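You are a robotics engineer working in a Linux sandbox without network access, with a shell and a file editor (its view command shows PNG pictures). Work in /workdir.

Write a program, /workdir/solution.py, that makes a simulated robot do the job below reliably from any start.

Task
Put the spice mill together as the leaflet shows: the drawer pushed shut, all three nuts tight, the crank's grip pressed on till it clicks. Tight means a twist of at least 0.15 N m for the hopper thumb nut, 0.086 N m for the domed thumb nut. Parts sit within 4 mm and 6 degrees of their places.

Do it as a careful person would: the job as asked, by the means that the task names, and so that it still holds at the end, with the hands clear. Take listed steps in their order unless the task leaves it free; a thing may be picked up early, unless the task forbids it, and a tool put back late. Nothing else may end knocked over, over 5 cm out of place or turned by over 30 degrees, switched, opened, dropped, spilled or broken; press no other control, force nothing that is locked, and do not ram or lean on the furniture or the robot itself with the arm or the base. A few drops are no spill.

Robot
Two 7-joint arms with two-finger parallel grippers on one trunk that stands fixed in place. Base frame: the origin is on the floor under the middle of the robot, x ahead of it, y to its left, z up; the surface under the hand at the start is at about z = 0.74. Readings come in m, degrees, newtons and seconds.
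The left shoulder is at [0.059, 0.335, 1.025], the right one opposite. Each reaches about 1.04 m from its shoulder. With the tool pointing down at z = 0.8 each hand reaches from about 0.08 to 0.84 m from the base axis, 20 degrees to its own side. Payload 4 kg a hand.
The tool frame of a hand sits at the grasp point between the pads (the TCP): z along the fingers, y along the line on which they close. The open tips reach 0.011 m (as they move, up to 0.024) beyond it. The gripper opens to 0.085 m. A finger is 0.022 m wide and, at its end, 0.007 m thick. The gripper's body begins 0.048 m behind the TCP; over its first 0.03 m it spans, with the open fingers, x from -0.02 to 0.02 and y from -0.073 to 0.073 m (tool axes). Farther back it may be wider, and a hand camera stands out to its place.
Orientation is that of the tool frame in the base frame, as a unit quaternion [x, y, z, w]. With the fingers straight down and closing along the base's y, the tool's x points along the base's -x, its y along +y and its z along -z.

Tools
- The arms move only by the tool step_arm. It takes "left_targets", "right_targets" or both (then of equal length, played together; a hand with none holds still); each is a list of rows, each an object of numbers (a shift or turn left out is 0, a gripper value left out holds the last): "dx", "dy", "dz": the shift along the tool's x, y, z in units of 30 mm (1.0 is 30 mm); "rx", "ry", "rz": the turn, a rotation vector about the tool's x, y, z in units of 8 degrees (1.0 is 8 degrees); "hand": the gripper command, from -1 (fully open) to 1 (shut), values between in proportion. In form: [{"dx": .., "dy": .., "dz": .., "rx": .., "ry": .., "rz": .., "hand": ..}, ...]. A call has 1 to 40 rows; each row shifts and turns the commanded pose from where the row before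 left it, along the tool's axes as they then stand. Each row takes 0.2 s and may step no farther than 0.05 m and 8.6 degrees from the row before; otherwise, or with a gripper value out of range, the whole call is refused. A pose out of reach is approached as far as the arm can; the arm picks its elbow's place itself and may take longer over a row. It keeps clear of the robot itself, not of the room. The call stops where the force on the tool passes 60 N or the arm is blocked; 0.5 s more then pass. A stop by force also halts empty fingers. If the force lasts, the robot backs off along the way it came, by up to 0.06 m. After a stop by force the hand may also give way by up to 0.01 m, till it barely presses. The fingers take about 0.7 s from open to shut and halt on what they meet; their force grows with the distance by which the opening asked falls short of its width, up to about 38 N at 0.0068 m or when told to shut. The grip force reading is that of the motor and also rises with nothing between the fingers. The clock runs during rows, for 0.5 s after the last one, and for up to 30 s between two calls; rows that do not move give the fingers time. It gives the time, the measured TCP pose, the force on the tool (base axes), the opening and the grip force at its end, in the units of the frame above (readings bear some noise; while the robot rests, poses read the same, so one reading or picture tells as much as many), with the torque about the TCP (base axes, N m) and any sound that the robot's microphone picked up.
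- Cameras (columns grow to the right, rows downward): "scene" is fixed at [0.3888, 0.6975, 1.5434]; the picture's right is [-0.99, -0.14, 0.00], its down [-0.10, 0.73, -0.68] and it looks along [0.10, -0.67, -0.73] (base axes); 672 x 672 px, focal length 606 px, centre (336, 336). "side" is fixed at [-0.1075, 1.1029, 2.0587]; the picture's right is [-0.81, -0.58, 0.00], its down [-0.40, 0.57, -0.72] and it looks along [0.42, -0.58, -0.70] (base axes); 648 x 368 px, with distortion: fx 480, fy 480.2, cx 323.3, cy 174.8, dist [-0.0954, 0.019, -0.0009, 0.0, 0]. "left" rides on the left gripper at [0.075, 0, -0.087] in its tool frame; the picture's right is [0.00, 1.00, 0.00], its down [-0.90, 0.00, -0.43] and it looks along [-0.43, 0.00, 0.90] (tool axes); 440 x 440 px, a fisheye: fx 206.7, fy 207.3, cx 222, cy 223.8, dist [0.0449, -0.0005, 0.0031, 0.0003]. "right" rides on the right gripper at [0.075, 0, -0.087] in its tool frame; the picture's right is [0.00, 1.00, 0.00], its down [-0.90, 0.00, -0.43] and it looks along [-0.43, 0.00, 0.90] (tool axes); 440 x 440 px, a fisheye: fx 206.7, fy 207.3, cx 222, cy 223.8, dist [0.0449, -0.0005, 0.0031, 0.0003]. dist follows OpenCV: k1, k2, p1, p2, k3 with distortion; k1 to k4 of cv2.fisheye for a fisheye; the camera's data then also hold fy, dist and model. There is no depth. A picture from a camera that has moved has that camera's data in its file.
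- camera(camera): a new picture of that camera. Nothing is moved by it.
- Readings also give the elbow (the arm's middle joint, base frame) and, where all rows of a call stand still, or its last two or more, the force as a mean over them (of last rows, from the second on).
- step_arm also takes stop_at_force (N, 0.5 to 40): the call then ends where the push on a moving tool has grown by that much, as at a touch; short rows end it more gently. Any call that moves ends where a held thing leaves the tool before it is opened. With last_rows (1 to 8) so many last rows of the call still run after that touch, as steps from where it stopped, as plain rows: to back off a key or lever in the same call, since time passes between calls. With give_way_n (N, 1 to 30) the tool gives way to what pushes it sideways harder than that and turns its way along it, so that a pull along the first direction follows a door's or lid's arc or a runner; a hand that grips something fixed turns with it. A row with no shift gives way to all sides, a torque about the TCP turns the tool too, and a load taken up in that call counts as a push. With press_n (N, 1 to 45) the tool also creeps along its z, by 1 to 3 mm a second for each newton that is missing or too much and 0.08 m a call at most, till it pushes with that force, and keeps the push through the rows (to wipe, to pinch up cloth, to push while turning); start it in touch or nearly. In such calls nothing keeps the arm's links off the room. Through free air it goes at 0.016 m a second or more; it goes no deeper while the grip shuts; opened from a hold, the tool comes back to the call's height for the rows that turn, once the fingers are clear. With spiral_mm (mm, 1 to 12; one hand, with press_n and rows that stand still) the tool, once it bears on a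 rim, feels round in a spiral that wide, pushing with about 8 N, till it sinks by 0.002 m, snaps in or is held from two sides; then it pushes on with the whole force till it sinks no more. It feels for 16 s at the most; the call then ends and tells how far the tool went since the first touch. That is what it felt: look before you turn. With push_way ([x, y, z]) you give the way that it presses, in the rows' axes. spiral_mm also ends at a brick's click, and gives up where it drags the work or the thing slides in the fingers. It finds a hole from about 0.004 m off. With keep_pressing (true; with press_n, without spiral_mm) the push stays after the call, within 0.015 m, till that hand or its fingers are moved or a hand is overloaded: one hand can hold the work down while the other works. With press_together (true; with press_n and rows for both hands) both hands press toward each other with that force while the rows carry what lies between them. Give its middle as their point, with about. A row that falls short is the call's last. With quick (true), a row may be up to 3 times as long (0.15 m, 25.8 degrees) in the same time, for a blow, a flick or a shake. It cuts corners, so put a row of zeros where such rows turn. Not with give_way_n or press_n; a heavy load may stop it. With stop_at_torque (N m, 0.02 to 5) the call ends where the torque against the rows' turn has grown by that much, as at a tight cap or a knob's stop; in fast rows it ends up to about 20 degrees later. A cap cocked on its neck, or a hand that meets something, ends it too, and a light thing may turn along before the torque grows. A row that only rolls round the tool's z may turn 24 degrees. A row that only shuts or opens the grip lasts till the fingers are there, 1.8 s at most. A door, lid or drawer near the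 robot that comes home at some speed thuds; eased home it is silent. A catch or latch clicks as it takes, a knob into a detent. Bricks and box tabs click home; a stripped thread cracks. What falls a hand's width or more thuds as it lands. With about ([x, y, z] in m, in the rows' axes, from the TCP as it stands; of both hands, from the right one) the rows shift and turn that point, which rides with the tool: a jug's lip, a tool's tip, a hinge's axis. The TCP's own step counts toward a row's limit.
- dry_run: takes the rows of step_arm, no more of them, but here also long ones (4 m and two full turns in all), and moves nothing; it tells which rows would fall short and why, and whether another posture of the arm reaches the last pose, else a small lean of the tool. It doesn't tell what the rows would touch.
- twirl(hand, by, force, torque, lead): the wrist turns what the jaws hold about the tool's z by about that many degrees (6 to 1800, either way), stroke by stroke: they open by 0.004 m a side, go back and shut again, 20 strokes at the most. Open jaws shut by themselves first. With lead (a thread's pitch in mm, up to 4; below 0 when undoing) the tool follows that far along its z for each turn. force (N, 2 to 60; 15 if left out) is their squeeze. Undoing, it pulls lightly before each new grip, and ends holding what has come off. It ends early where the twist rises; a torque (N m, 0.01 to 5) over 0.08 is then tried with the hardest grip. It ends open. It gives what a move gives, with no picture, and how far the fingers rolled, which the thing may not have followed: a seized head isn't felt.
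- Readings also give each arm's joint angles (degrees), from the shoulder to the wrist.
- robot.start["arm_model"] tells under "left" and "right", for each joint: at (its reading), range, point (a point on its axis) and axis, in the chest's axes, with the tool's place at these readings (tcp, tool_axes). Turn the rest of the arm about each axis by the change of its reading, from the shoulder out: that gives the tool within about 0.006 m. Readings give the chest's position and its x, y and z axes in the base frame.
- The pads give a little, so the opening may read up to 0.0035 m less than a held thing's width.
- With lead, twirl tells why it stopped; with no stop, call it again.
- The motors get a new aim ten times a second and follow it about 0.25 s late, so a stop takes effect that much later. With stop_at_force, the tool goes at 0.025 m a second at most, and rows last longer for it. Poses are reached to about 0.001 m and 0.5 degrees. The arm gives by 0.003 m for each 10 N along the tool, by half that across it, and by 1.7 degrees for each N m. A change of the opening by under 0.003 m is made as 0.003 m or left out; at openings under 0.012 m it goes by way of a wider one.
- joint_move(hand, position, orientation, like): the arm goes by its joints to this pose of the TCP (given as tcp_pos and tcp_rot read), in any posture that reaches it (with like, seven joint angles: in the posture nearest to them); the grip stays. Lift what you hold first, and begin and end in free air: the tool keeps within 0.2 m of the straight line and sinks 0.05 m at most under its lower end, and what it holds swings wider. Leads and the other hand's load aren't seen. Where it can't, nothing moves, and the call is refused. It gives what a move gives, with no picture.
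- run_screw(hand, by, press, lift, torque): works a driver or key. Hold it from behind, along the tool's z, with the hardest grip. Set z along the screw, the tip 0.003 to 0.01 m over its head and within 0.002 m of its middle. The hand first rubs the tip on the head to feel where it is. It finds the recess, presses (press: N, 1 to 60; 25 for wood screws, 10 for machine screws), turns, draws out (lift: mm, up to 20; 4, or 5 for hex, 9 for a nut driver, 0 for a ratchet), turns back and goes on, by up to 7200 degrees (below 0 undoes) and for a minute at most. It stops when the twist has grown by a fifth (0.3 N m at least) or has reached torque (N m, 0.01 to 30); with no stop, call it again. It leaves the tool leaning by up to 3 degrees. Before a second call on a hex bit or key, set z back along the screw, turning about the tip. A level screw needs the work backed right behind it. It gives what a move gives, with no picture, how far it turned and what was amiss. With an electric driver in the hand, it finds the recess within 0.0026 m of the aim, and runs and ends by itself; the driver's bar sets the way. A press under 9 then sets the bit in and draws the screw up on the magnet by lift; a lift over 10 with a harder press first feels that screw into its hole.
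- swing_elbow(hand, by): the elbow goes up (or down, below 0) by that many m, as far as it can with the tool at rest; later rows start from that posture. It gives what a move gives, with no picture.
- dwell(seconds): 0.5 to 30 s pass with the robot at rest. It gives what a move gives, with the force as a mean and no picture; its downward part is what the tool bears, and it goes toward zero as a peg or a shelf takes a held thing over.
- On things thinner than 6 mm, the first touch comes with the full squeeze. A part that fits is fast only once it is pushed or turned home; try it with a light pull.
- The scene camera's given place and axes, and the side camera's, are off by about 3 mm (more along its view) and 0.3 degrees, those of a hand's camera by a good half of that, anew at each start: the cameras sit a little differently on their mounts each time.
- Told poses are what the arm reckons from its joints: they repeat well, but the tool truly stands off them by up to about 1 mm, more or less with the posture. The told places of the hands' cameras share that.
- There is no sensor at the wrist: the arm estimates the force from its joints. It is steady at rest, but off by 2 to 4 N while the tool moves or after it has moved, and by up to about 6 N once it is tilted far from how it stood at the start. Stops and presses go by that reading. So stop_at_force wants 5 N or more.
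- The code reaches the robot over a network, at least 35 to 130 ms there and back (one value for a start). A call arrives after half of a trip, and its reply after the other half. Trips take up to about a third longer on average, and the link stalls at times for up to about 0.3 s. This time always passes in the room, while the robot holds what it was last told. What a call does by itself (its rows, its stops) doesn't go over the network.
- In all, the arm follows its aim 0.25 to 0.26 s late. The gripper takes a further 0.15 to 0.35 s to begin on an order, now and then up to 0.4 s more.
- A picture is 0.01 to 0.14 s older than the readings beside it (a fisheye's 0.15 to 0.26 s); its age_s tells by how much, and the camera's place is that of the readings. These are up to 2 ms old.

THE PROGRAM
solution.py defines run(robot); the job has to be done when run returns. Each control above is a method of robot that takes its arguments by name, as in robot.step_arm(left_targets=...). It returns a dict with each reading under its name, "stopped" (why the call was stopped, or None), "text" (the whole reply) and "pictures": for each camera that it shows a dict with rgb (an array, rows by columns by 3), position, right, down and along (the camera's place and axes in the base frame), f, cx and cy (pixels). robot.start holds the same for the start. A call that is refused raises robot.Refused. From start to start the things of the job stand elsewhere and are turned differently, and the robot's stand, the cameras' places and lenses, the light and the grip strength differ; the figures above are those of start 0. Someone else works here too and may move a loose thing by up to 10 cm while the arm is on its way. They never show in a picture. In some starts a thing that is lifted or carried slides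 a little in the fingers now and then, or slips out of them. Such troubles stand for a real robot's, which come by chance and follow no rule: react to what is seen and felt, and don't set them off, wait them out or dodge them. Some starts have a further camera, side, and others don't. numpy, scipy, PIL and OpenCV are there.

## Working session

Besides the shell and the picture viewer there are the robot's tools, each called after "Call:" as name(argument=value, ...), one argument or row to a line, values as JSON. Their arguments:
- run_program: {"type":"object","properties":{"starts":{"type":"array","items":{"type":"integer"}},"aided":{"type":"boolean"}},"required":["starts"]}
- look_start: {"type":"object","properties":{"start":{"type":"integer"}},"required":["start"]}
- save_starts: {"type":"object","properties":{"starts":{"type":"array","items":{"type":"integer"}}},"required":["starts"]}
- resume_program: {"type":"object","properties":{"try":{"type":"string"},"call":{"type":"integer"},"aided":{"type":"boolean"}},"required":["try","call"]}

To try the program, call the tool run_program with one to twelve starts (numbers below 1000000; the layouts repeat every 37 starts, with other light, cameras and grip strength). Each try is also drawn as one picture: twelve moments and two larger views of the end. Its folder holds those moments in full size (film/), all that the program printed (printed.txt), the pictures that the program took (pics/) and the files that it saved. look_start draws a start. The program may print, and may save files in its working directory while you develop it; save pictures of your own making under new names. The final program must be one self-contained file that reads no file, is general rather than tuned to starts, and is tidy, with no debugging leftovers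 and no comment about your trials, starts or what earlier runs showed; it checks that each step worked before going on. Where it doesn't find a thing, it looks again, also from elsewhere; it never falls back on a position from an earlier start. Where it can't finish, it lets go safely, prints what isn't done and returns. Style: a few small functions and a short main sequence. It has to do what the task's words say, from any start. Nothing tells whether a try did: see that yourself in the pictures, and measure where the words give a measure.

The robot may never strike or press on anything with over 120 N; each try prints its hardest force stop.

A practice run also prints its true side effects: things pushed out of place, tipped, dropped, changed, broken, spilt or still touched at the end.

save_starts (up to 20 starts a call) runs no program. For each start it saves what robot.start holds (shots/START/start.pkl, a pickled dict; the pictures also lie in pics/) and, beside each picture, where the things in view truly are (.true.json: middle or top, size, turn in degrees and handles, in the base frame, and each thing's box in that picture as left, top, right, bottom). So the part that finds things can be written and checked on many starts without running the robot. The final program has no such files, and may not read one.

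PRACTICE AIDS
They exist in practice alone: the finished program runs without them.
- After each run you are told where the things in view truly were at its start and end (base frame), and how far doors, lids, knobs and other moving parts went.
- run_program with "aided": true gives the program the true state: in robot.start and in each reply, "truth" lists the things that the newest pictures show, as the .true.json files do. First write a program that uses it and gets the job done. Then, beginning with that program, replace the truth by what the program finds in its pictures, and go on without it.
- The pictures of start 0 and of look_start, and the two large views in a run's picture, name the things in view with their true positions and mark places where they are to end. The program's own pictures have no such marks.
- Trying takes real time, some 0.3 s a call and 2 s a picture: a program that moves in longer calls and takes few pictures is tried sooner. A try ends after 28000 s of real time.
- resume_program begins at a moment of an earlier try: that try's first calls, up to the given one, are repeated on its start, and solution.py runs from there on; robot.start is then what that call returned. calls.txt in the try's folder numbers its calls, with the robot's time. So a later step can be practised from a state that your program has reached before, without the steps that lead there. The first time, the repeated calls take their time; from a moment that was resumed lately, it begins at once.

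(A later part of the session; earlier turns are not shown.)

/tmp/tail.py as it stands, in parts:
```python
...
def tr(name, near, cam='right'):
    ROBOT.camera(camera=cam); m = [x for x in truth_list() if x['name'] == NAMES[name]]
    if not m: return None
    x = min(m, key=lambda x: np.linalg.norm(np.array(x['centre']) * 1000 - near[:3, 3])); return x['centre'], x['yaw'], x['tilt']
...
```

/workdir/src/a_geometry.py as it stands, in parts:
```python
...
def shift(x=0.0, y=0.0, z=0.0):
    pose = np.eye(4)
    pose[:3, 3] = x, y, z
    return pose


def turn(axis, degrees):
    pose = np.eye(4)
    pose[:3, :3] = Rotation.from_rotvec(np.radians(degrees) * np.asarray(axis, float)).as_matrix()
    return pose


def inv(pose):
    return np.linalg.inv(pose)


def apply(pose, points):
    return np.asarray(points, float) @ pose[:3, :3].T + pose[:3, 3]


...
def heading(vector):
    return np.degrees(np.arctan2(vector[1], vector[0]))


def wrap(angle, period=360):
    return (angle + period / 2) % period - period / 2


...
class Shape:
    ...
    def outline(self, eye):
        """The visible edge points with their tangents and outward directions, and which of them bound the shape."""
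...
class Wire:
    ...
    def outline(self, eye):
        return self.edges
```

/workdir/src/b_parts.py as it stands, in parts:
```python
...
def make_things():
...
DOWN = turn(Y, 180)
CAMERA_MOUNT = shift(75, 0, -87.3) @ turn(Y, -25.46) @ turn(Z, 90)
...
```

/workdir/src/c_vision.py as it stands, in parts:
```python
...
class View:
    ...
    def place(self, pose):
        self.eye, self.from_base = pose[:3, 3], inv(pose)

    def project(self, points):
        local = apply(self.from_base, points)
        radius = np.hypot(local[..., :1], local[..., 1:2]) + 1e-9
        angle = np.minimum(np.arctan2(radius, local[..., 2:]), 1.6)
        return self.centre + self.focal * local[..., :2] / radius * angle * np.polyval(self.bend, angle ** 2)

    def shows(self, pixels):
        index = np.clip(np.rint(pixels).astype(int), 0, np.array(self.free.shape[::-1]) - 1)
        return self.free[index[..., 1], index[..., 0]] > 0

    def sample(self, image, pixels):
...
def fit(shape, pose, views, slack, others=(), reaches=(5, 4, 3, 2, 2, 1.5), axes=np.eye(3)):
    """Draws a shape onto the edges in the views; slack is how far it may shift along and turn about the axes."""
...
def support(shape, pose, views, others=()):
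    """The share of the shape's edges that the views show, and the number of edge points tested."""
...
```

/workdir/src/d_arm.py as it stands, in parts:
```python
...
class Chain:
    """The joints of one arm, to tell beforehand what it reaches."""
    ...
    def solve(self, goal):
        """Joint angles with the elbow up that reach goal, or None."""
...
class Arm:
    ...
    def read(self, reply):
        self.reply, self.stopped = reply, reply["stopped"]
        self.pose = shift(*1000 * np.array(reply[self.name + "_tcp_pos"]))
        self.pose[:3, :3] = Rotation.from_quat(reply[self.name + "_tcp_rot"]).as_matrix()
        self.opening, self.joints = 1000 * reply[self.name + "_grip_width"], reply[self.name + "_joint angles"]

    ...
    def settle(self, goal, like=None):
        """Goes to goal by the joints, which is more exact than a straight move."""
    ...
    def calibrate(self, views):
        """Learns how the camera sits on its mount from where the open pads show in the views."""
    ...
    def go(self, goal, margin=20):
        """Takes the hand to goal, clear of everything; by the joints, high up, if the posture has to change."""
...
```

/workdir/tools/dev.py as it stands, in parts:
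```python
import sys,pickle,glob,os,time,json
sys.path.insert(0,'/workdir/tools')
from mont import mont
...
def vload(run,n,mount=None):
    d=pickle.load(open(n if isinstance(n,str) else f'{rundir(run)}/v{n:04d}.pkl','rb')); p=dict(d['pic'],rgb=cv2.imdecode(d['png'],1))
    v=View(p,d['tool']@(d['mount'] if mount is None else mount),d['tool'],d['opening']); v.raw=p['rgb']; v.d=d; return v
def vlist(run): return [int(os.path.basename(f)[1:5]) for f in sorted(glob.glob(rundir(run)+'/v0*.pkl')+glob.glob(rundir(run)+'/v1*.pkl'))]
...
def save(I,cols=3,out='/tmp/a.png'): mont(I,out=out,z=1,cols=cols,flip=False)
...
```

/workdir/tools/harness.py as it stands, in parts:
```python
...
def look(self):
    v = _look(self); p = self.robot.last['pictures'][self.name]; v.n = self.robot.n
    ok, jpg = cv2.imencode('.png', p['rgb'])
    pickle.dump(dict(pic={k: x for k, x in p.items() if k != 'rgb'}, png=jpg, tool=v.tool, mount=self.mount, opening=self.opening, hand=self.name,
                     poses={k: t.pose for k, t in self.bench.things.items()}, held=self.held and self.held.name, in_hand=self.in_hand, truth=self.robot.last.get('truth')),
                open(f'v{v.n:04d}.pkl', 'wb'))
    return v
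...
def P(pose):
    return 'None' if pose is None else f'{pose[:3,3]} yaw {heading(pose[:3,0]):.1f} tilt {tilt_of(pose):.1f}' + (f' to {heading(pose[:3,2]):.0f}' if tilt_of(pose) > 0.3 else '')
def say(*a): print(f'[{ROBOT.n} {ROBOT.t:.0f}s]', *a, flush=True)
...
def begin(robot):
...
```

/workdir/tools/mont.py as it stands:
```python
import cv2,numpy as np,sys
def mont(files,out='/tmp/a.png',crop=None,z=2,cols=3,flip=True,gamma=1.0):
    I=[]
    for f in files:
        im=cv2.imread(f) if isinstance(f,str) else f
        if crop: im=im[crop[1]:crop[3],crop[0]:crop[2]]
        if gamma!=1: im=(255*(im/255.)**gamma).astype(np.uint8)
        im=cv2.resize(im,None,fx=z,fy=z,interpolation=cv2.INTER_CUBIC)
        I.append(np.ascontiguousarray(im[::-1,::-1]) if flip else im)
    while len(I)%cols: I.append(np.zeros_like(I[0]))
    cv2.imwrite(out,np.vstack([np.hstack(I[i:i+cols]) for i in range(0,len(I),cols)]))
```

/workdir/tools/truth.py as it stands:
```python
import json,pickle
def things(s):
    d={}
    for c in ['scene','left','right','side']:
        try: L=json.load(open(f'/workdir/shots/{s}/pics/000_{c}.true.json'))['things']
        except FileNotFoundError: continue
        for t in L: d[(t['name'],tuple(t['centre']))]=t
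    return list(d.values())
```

```bash
cd /workdir; cat > tools/sv.py <<'EOF'
import sys; sys.path.insert(0,'/workdir/tools')
from dev import *
def sdir(s): return sorted(glob.glob(f'/workdir/runs/02[345]_start{s}'))[-1]
STARTS=[s for s in range(37) if s!=27]
def survey_views(s, cal=True):
    d=sdir(s); V=[vload(d,n) for n in vlist(d)]
    for h in ('left','right'):
        W=[v for v in V if v.d['hand']==h]
        class A: mount=CAMERA_MOUNT
        if cal: Arm.calibrate(A(),W)
    return V
def struth(s):
    d=sdir(s); T=pickle.load(open(d+'/end_truth.pkl','rb')); T0=pickle.load(open(d+'/start_info.pkl','rb'))['truth']
    for n in vlist(d): T0=T0+pickle.load(open(f'{d}/v{n:04d}.pkl','rb'))['truth']
    out=[t for t in T if abs(t['centre'][1])<0.5]
    for t in T0:
        if abs(t['centre'][1])<0.5 and not any(o['name']==t['name'] and np.linalg.norm(np.subtract(o['centre'],t['centre']))<0.03 for o in out): out.append(t)
    return out
EOF
python3 - <<'EOF'
import sys; sys.path.insert(0,'/workdir/tools')
from sv import *
V=survey_views(23,False)
save([v.raw[:,:,::-1]*np.where(v.free[...,None]>0,1,0.6).astype(np.float32) for v in V],cols=4)
print([ (t['name']) for t in struth(23)])
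EOF
```

```text
['mill case', 'mill drawer', 'grinding ring', 'mill spindle', 'hopper', 'mill crank', 'hopper thumb nut', 'hopper thumb nut', 'domed thumb nut', 'crank grip', 'grey work board', 'leaflet'][ WARN:0@0.792] global loadsave.cpp:1063 imwrite_ Unsupported depth image for selected encoder is fallbacked to CV_8U.
```

View /tmp/a.png

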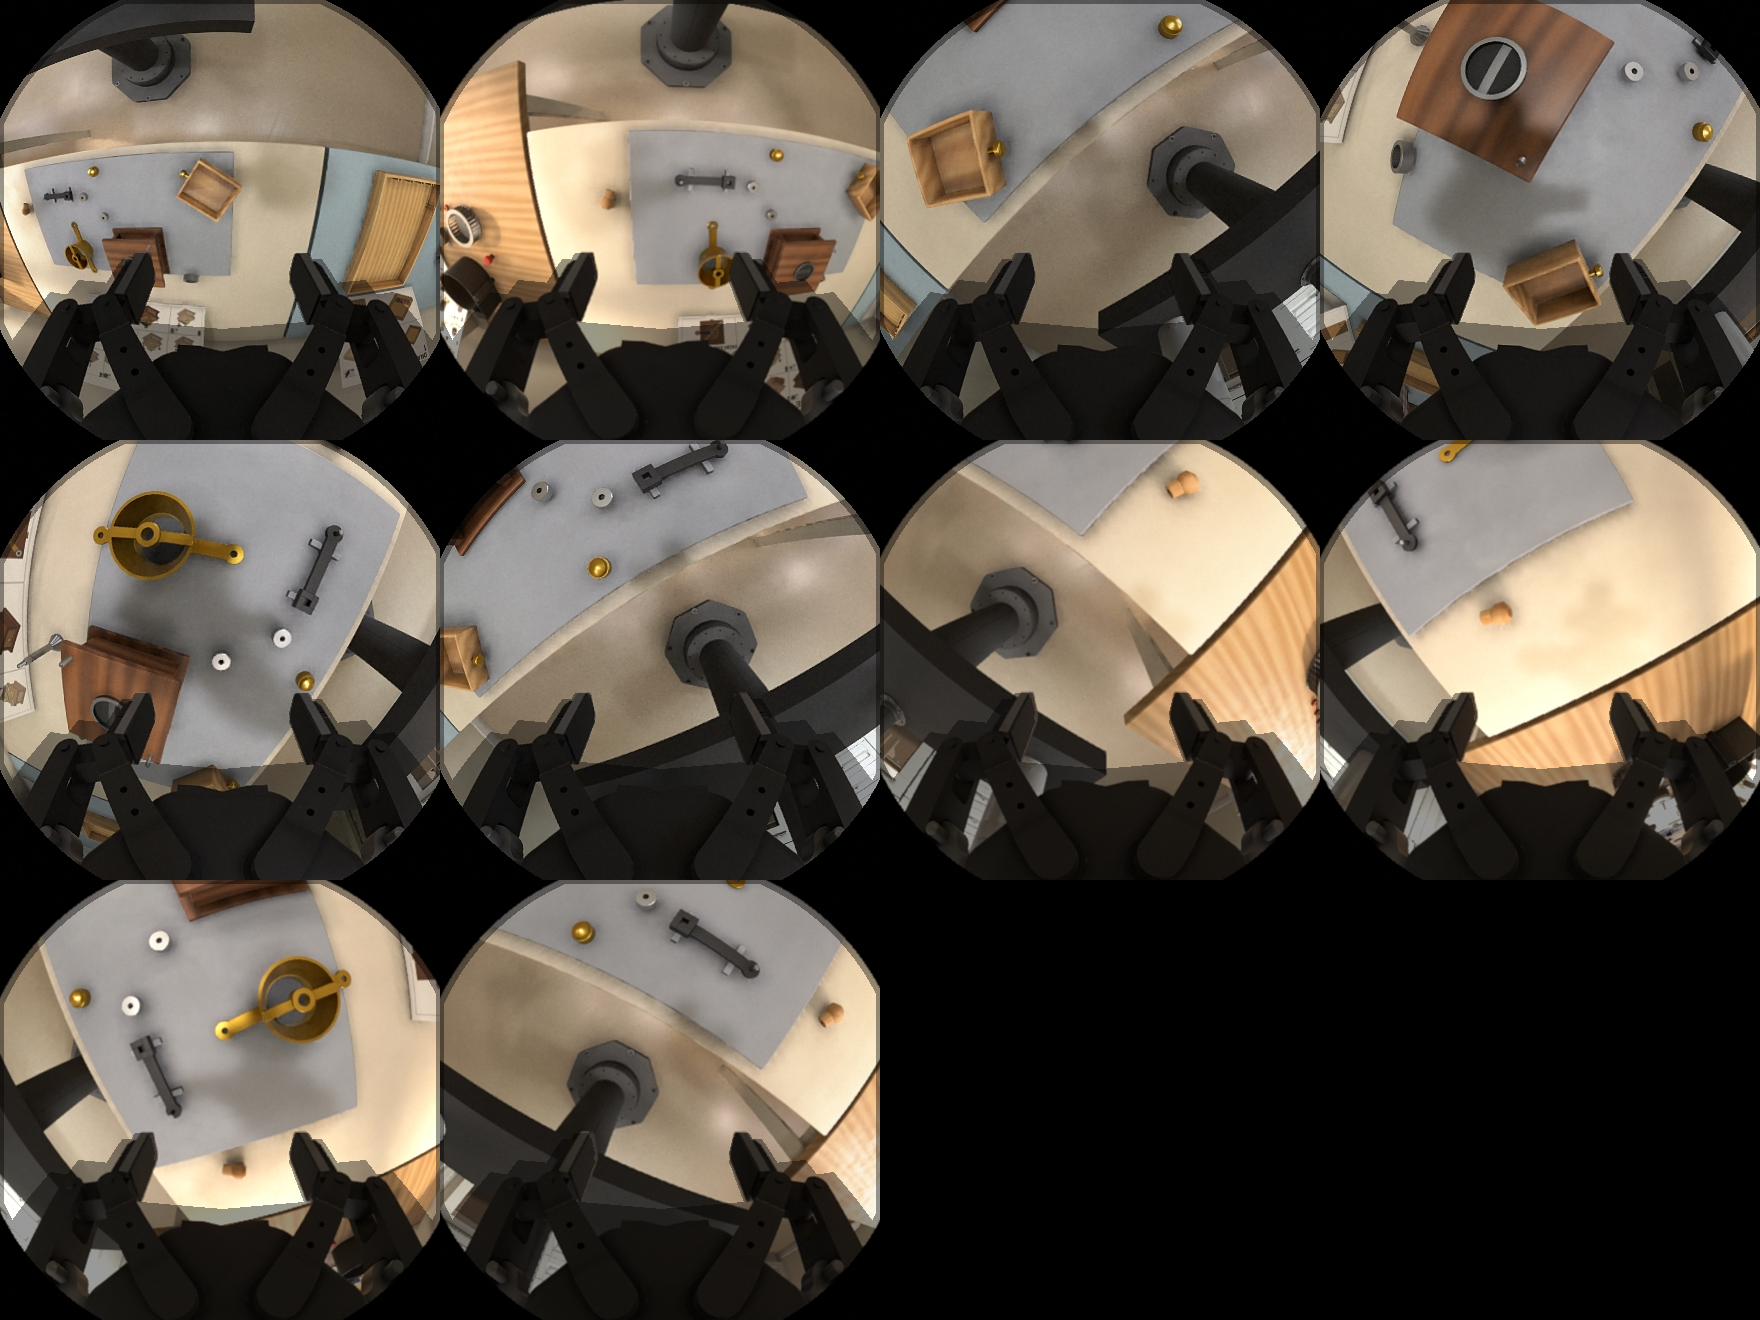

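```bash
cd /workdir; python3 - <<'EOF'
import sys; sys.path.insert(0,'/workdir/tools')
from sv import *
import collections
R=collections.defaultdict(list)
for s in STARTS:
    T=struth(s); b=[t for t in T if t['name']=='grey work board'][0]
    B=shift(*np.array(b['centre'][:2])*1000,740)@turn(Z,b['yaw']+90)
    for t in T:
        p=apply(inv(B),np.array(t['centre'])*1000); R[t['name']].append((*p,wrap(t['yaw']-b['yaw']),s))
for k,v in R.items():
    v=np.array(v); print(k,len(v),v.min(0)[:4],v.max(0)[:4])
print(np.array(R['leaflet']).round().astype(int).tolist())
print(struth(23)[-1])
I=[]
for s in STARTS[:24]:
    d=sdir(s); I.append(cv2.resize(vload(d,2).raw[:,:,::-1][:330],None,fx=0.7,fy=0.7))
save(I,cols=6)
EOF
```

```text
mill case 36 [-102.94  -19.32   54.   -117.  ] [125.75 290.22  54.   179.  ]
mill drawer 36 [-154.17   -7.18   31.   -179.  ] [120.82 322.21  34.   158.  ]
grinding ring 36 [-105.   -183.31    8.   -173.  ] [188.44 311.28  20.   139.  ]
mill spindle 36 [-132.06  -49.86    8.   -176.  ] [237. 369.  55. 174.]
hopper 36 [-177.46 -352.     33.   -178.  ] [158.96   6.1   39.   167.  ]
mill crank 36 [ -82.  -168.1   30.    -1. ] [ -78.   -165.95   30.      0.  ]
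hopper thumb nut 72 [-202.13 -416.01    8.   -178.  ] [227.   167.95  20.   179.  ]
domed thumb nut 36 [-205.03 -398.     10.   -172.  ] [195.79  34.4   22.   174.  ]
crank grip 36 [-210.13 -402.     12.   -176.  ] [185.54   9.1   25.   163.  ]
grey work board 36 [-0. -0. 10.  0.] [ 0.  0. 10.  0.]
leaflet 36 [ 297.66 -188.98  133.    -10.  ] [388.   117.07 133.    10.  ]
[[327, 39, 133, 5, 0], [378, -87, 133, -4, 1], [318, -5, 133, 5, 2], [347, -93, 133, -5, 3], [373, 105, 133, -4, 4], [372, 71, 133, 7, 5], [350, -47, 133, 2, 6], [358, -87, 133, -2, 7], [357, -37, 133, 2, 8], [323, -18, 133, 3, 9], [298, -155, 133, -5, 10], [332, 55, 133, 4, 11], [339, -189, 133, 1, 12], [357, -139, 133, -2, 13], [333, 41, 133, -9, 14], [330, -2, 133, 1, 15], [350, -15, 133, 5, 16], [326, -37, 133, -2, 17], [315, 54, 133, 9, 18], [327, -154, 133, -3, 19], [357, -97, 133, 10, 20], [335, -24, 133, 10, 21], [334, 107, 133, 3, 22], [388, 9, 133, -3, 23], [317, -137, 133, -10, 24], [350, 2, 133, -2, 25], [332, -153, 133, -1, 26], [344, -155, 133, 4, 28], [358, -10, 133, -8, 29], [359, -123, 133, 1, 30], [339, -146, 133, -8, 31], [317, 117, 133, -1, 32], [328, 47, 133, -5, 33], [383, -6, 133, 3, 34], [320, -151, 133, 0, 35], [359, 14, 133, -2, 36]]
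{'name': 'leaflet', 'centre': [1.008, 0.129, 0.873], 'size': [0.42, 0.193, 0.265], 'yaw': -93.0, 'tilt': 0, 'foot_top_z': [0.74, 1.005]}
```

View /tmp/a.png

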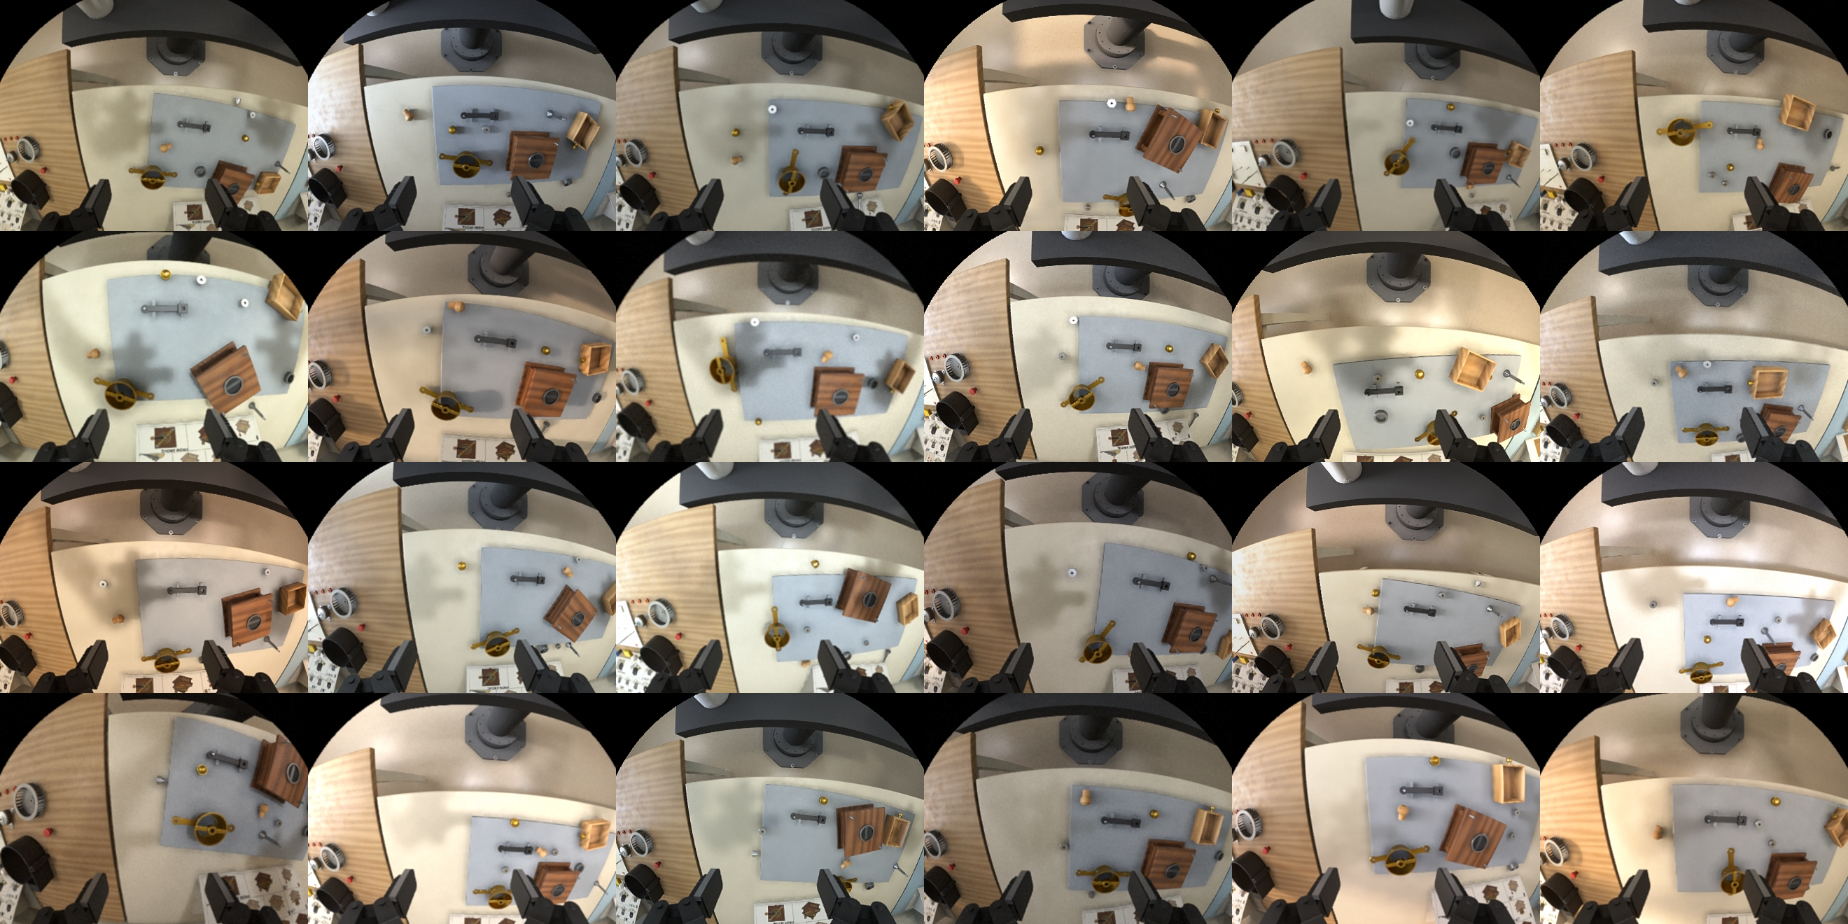

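```bash
cd /workdir; python3 - <<'EOF'
import re
p='src/c_vision.py'; s=open(p).read()
s=s.replace('''    def shows(self, pixels):
        index = np.clip(np.rint(pixels).astype(int), 0, np.array(self.free.shape[::-1]) - 1)
        return self.free[index[..., 1], index[..., 0]] > 0
''','''    def index(self, pixels):
        index = np.clip(np.rint(pixels).astype(int), 0, np.array(self.free.shape[::-1]) - 1)
        return index[..., 1], index[..., 0]

    def shows(self, pixels):
        return self.free[self.index(pixels)] > 0

    @functools.cached_property
    def ridges(self):
        """How clearly an edge runs through each pixel, for each of eight directions."""
        smooth = cv2.GaussianBlur(self.image, (0, 0), 0.6)
        down, right = np.gradient(smooth, axis=(0, 1)) / (smooth[..., :1] + 25)
        slopes = np.array([np.linalg.norm(right * np.cos(a) + down * np.sin(a), axis=2) for a in np.arange(8) * np.pi / 8])
        return np.clip((np.roll(slopes, 4, 0) - slopes) / 0.05 - 0.15, 0, 1).astype(np.float32)
''')
s+='''

def scan(shape, pose, views, offsets, count=70):
    """Roughly how well the views show the shape when it is shifted by each of the offsets."""
    found, tested = 0, 0
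    for view in views:
        edges = shape.outline(apply(inv(pose), view.eye))
        edges = edges[::len(edges) // count + 1]
        points = apply(pose, edges[:, 0])
        along = view.project(apply(pose, edges[:, 0] + edges[:, 1])) - view.project(points)
        direction = np.rint(heading(along.T) / 22.5).astype(int) % 8
        index = view.index(view.project(points + offsets[:, None]))
        found = found + np.sum(view.ridges[(direction, *index)] * view.free[index], 1) / len(edges)
        tested = tested + np.mean(view.free[index], 1)
    return found / (tested + 0.3)
'''
open(p,'w').write(s)
EOF
cat > /tmp/t1.py <<'EOF'
import sys; sys.path.insert(0,'/workdir/tools')
from sv import *
def grid(xs,ys): return np.array([(x,y,0) for x in xs for y in ys],float)
T=make_things(); b=T['board']
for s in STARTS[int(sys.argv[1])::2]:
    V=survey_views(s); tr=[t for t in struth(s) if t['name']=='grey work board'][0]; t0=time.time()
    W=V[:2]; off=grid(np.arange(-42,43,7),np.arange(-42,43,7)); H=[]
    for c in grid(np.arange(420,750,90),np.arange(-100,300,90)):
        for yaw in np.arange(-12,13,2):
            p=shift(*c[:2],740)@turn(Z,yaw); sc=scan(b.shape,p,W,off); k=sc.argmax(); H.append((sc[k],shift(*off[k])@p))
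    H.sort(key=lambda h:-h[0]); F=[fit(b.shape,p,W,[8,8,.01,.01,.01,2]) for _,p in H[:5]]; S=[support(b.shape,p,W)[0] for p in F]
    p=F[np.argmax(S)]; q=fit(b.shape,p,V,[8,8,.01,.01,.01,2])
    print(s,np.round([h[0] for h in H[:5]],2),np.round(S,2),p[:2,3]-1000*np.array(tr['centre'][:2]),round(heading(p[:3,0])-tr['yaw']-90,1),q[:2,3]-1000*np.array(tr['centre'][:2]),round(time.time()-t0,1))
EOF
export OMP_NUM_THREADS=1; python3 /tmp/t1.py 0 > /tmp/o0 & python3 /tmp/t1.py 1 > /tmp/o1; wait; cat /tmp/o0 /tmp/o1
```

```text
0 [0.41 0.33 0.32 0.31 0.3 ] [0.6  0.35 0.37 0.32 0.6 ] [-1.69  0.03] 0.2 [ 0.6  -1.01] 2.6
2 [0.43 0.34 0.32 0.31 0.28] [0.65 0.65 0.38 0.65 0.38] [-1.84  0.25] 0.3 [-0.02 -0.17] 2.8
4 [0.47 0.37 0.36 0.33 0.32] [0.59 0.6  0.39 0.35 0.26] [-0.27 -2.29] -0.5 [ 0.49 -0.88] 2.7
6 [0.34 0.3  0.29 0.26 0.25] [0.43 0.43 0.28 0.25 0.31] [-2.93 -1.75] -0.0 [-0.38 -1.96] 2.7
8 [0.38 0.36 0.35 0.35 0.32] [0.4  0.36 0.3  0.37 0.49] [-1.5  -0.15] 0.1 [-0.22 -0.09] 2.6
10 [0.4  0.38 0.33 0.32 0.3 ] [0.58 0.59 0.38 0.4  0.33] [-2.97 -1.6 ] -0.4 [0.02 0.41] 3.2
12 [0.36 0.34 0.34 0.31 0.3 ] [0.66 0.41 0.66 0.35 0.32] [-1.96 -0.97] -0.4 [0.4  0.92] 2.7
14 [0.46 0.33 0.33 0.32 0.31] [0.6  0.6  0.39 0.37 0.6 ] [-1.49 -2.57] -0.1 [ 0.93 -1.55] 2.6
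16 [0.46 0.46 0.45 0.41 0.41] [0.5  0.5  0.62 0.64 0.49] [-3.39 -2.4 ] -0.1 [1.51 0.78] 2.7
18 [0.36 0.31 0.28 0.28 0.27] [0.54 0.33 0.36 0.32 0.25] [-0.83 -1.17] 0.0 [-1.26 -0.64] 2.6
20 [0.49 0.37 0.34 0.33 0.31] [0.72 0.45 0.4  0.72 0.39] [-3.42  0.56] -0.5 [-1.85  1.16] 3.0
22 [0.44 0.35 0.35 0.34 0.29] [0.51 0.51 0.41 0.4  0.4 ] [-1.66  0.75] 0.4 [-0.61  0.41] 2.7
24 [0.4  0.33 0.29 0.28 0.28] [0.65 0.65 0.35 0.65 0.29] [1.22 0.17] 0.2 [1.74 0.23] 3.1
26 [0.37 0.31 0.3  0.3  0.27] [0.45 0.4  0.45 0.37 0.44] [-2.91 -1.  ] -0.1 [-0.11  0.23] 2.8
29 [0.4  0.39 0.37 0.34 0.33] [0.77 0.48 0.77 0.47 0.47] [-0.95 -0.81] -0.4 [-0.65 -1.1 ] 2.7
31 [0.44 0.44 0.43 0.39 0.38] [0.49 0.49 0.39 0.26 0.36] [-0.67 -4.61] -0.0 [-0.73 -1.56] 3.1
33 [0.49 0.41 0.35 0.33 0.31] [0.62 0.47 0.34 0.33 0.62] [-4.5  -1.79] 0.2 [-1.21  0.54] 2.8
35 [0.38 0.37 0.31 0.3  0.29] [0.63 0.63 0.37 0.39 0.26] [-1.95 -1.94] 0.4 [-0.21 -1.78] 2.7
1 [0.5  0.39 0.38 0.33 0.33] [0.7  0.36 0.7  0.3  0.44] [-0.71  1.49] 0.5 [-0.4   2.72] 2.6
3 [0.42 0.39 0.33 0.31 0.3 ] [0.66 0.66 0.39 0.39 0.35] [-1.3  -1.97] 0.2 [-0.73 -0.08] 3.0
5 [0.42 0.28 0.28 0.27 0.27] [0.62 0.32 0.35 0.37 0.43] [-2.76 -1.4 ] -0.2 [ 0.98 -0.65] 2.5
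7 [0.43 0.42 0.34 0.33 0.33] [0.65 0.65 0.46 0.41 0.42] [-3.49 -0.97] 0.4 [ 0.46 -1.54] 2.6
9 [0.51 0.34 0.34 0.33 0.32] [0.72 0.42 0.47 0.73 0.39] [-1.48 -0.53] -0.1 [ 0.03 -0.79] 2.5
11 [0.48 0.43 0.42 0.41 0.4 ] [0.68 0.68 0.56 0.48 0.47] [ 0.53 -2.2 ] 0.3 [ 0.79 -1.42] 2.7
13 [0.34 0.32 0.3  0.29 0.29] [0.29 0.5  0.5  0.23 0.26] [-2.39 -2.13] 0.4 [-0.51  1.05] 2.7
15 [0.49 0.34 0.34 0.33 0.33] [0.58 0.58 0.36 0.58 0.3 ] [-3.11 -0.19] 0.3 [0.41 1.1 ] 2.7
17 [0.46 0.42 0.36 0.35 0.33] [0.71 0.71 0.52 0.7  0.5 ] [-2.01 -1.5 ] -0.2 [ 1.55 -1.09] 2.6
19 [0.5  0.47 0.47 0.46 0.41] [0.5  0.61 0.46 0.44 0.44] [ 0.09 -0.84] -0.3 [0.37 0.9 ] 2.7
21 [0.44 0.37 0.37 0.37 0.35] [0.64 0.63 0.64 0.4  0.36] [-1.56 -1.36] 0.5 [-0.33 -0.4 ] 2.9
23 [0.45 0.38 0.36 0.36 0.33] [0.63 0.38 0.63 0.64 0.33] [-1.66  1.43] -0.2 [-0.28  1.74] 2.7
25 [0.41 0.4  0.38 0.33 0.29] [0.38 0.67 0.67 0.33 0.36] [-1.74 -1.65] -0.0 [-0.35 -1.31] 2.8
28 [0.41 0.37 0.35 0.33 0.29] [0.62 0.62 0.38 0.38 0.29] [-1.45 -1.41] -0.2 [-0.95 -0.81] 2.9
30 [0.44 0.35 0.31 0.29 0.28] [0.67 0.42 0.66 0.3  0.35] [-0.88  0.6 ] 0.2 [-0.19  0.78] 2.9
32 [0.38 0.37 0.36 0.35 0.32] [0.28 0.49 0.49 0.3  0.24] [-1.62 -1.05] 0.2 [1.09 0.31] 2.8
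34 [0.43 0.41 0.37 0.37 0.35] [0.54 0.54 0.61 0.54 0.61] [-4.03 -0.11] -0.2 [-3.46  1.11] 3.0
36 [0.5  0.42 0.42 0.41 0.41] [0.62 0.41 0.41 0.4  0.46] [-1.91 -0.85] -0.1 [ 0.62 -0.22] 2.7
```

```bash
cd /workdir; cat > /tmp/t2.py <<'EOF'
import sys; sys.path.insert(0,'/workdir/tools')
from sv import *
v0=vload(sdir(0),vlist(sdir(0))[3]); info=pickle.load(open(sdir(0)+'/start_info.pkl','rb')); C={1:Chain(info,'left'),-1:Chain(info,'right')}
I=[]
for name,xs,ys,yaw,h in [('a',(-85,125),(-290,-100,80,260),90,905),('b',(-85,125),(-250,-70,50,230),90,915),('c',(-70,140),(-250,-70,50,230),70,915)]:
  for bx,by in [(440,-40),(560,100),(680,85),(590,230)]:
    gx,gy=np.meshgrid(np.arange(-220,250,5),np.arange(-430,390,5),indexing='ij'); G=np.stack([gx+bx,gy+by,760+0*gx],-1).astype(float); n=0
    for x in xs:
        for y in ys:
            side=1 if y+by>0 else -1
            g=shift(bx+x,by+y,h)@turn(Z,yaw*side)@DOWN@shift(-75); g[1,3]=np.clip(g[1,3],-430,430)
            while C[side].solve(g) is None: g=shift(-20)@g
            v0.place(g@CAMERA_MOUNT); d=G-v0.eye
            n=n+v0.shows(v0.project(G))*(np.hypot(d[...,0],d[...,1])<1.5*-d[...,2])
    I.append(cv2.resize(cv2.applyColorMap((np.clip(n,0,5)*51).astype(np.uint8),cv2.COLORMAP_JET),None,fx=2.5,fy=2.5,interpolation=0))
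    print(name,bx,by,np.bincount(n.ravel())/n.size)
EOF
python3 /tmp/t2.py
```

```text
a 440 -40 [0.   0.01 0.21 0.39 0.4 ]
a 560 100 [0.   0.01 0.2  0.39 0.4 ]
a 680 85 [0.   0.   0.2  0.33 0.47]
a 590 230 [0.01 0.02 0.38 0.15 0.19 0.15 0.12]
b 440 -40 [0.   0.01 0.07 0.36 0.54 0.01 0.02]
b 560 100 [0.   0.01 0.26 0.21 0.3  0.16 0.06]
b 680 85 [0.   0.01 0.27 0.13 0.38 0.13 0.08]
b 590 230 [0.   0.03 0.29 0.16 0.18 0.17 0.17]
c 440 -40 [0.   0.04 0.17 0.3  0.38 0.09 0.03]
c 560 100 [0.   0.06 0.26 0.17 0.26 0.18 0.07]
c 680 85 [0.01 0.03 0.24 0.12 0.32 0.15 0.13]
c 590 230 [0.   0.06 0.27 0.15 0.17 0.16 0.19 0.   0.  ]
```

```bash
cd /workdir; cat > exp/s2.py <<'EOF'
def grid(xs, ys): return np.array([(x, y, 0) for x in xs for y in ys], float)
def tour(arm, spots):
    views = []
    for spot in spots:
        goal = shift(*spot) @ turn(Z, 90 * arm.side) @ DOWN @ shift(-75)
        goal[1, 3] = np.clip(goal[1, 3], -430, 430)
        while arm.chain.solve(goal) is None: goal = shift(-15) @ goal
        arm.go(goal); views.append(arm.look())
    arm.go(shift(330, 430 * arm.side, 1020) @ turn(Z, 110 * arm.side) @ DOWN)
    return views
def run(robot):
    global ARMS
    bench, arms = begin(robot); L, R = ARMS = arms; b = bench.board
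    try:
        pickle.dump({k: robot.start.get(k) for k in ('arm_model', 'chest axes', 'chest position', 'truth')}, open('start_info.pkl', 'wb'))
        V = [a.look() for a in arms]
        for a in arms: a.settle(shift(330, 430 * a.side, 1020) @ turn(Z, 110 * a.side) @ DOWN, a.chain.solve(shift(330, 430 * a.side, 1020) @ turn(Z, 110 * a.side) @ DOWN))
        for a in arms: V += tour(a, [(540, 80 + 110 * a.side, 1050)])
        off = grid(np.arange(-42, 43, 7), np.arange(-42, 43, 7)); H = []
        for c in grid(np.arange(420, 750, 90), np.arange(-100, 300, 90)):
            for yaw in np.arange(-12, 13, 2):
                p = shift(*c[:2], 740) @ turn(Z, yaw); sc = scan(b.shape, p, V, off); k = sc.argmax(); H.append((sc[k], shift(*off[k]) @ p))
        H.sort(key=lambda h: -h[0]); F = [fit(b.shape, p, V, [8, 8, .01, .01, .01, 2]) for _, p in H[:8]]; S = [support(b.shape, p, V)[0] for p in F]
        b.pose = F[np.argmax(S)]; say(P(b.pose), np.round(100 * np.array(S)))
        for a in arms: tour(a, apply(b.pose, [(x, y * a.side - 10, 165) for x, y in ((-85, 275), (125, 275), (125, 90), (-85, 90))]))
    except Exception: traceback.print_exc(file=sys.stdout)
EOF
./b s2
```

```text
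857 lines
```

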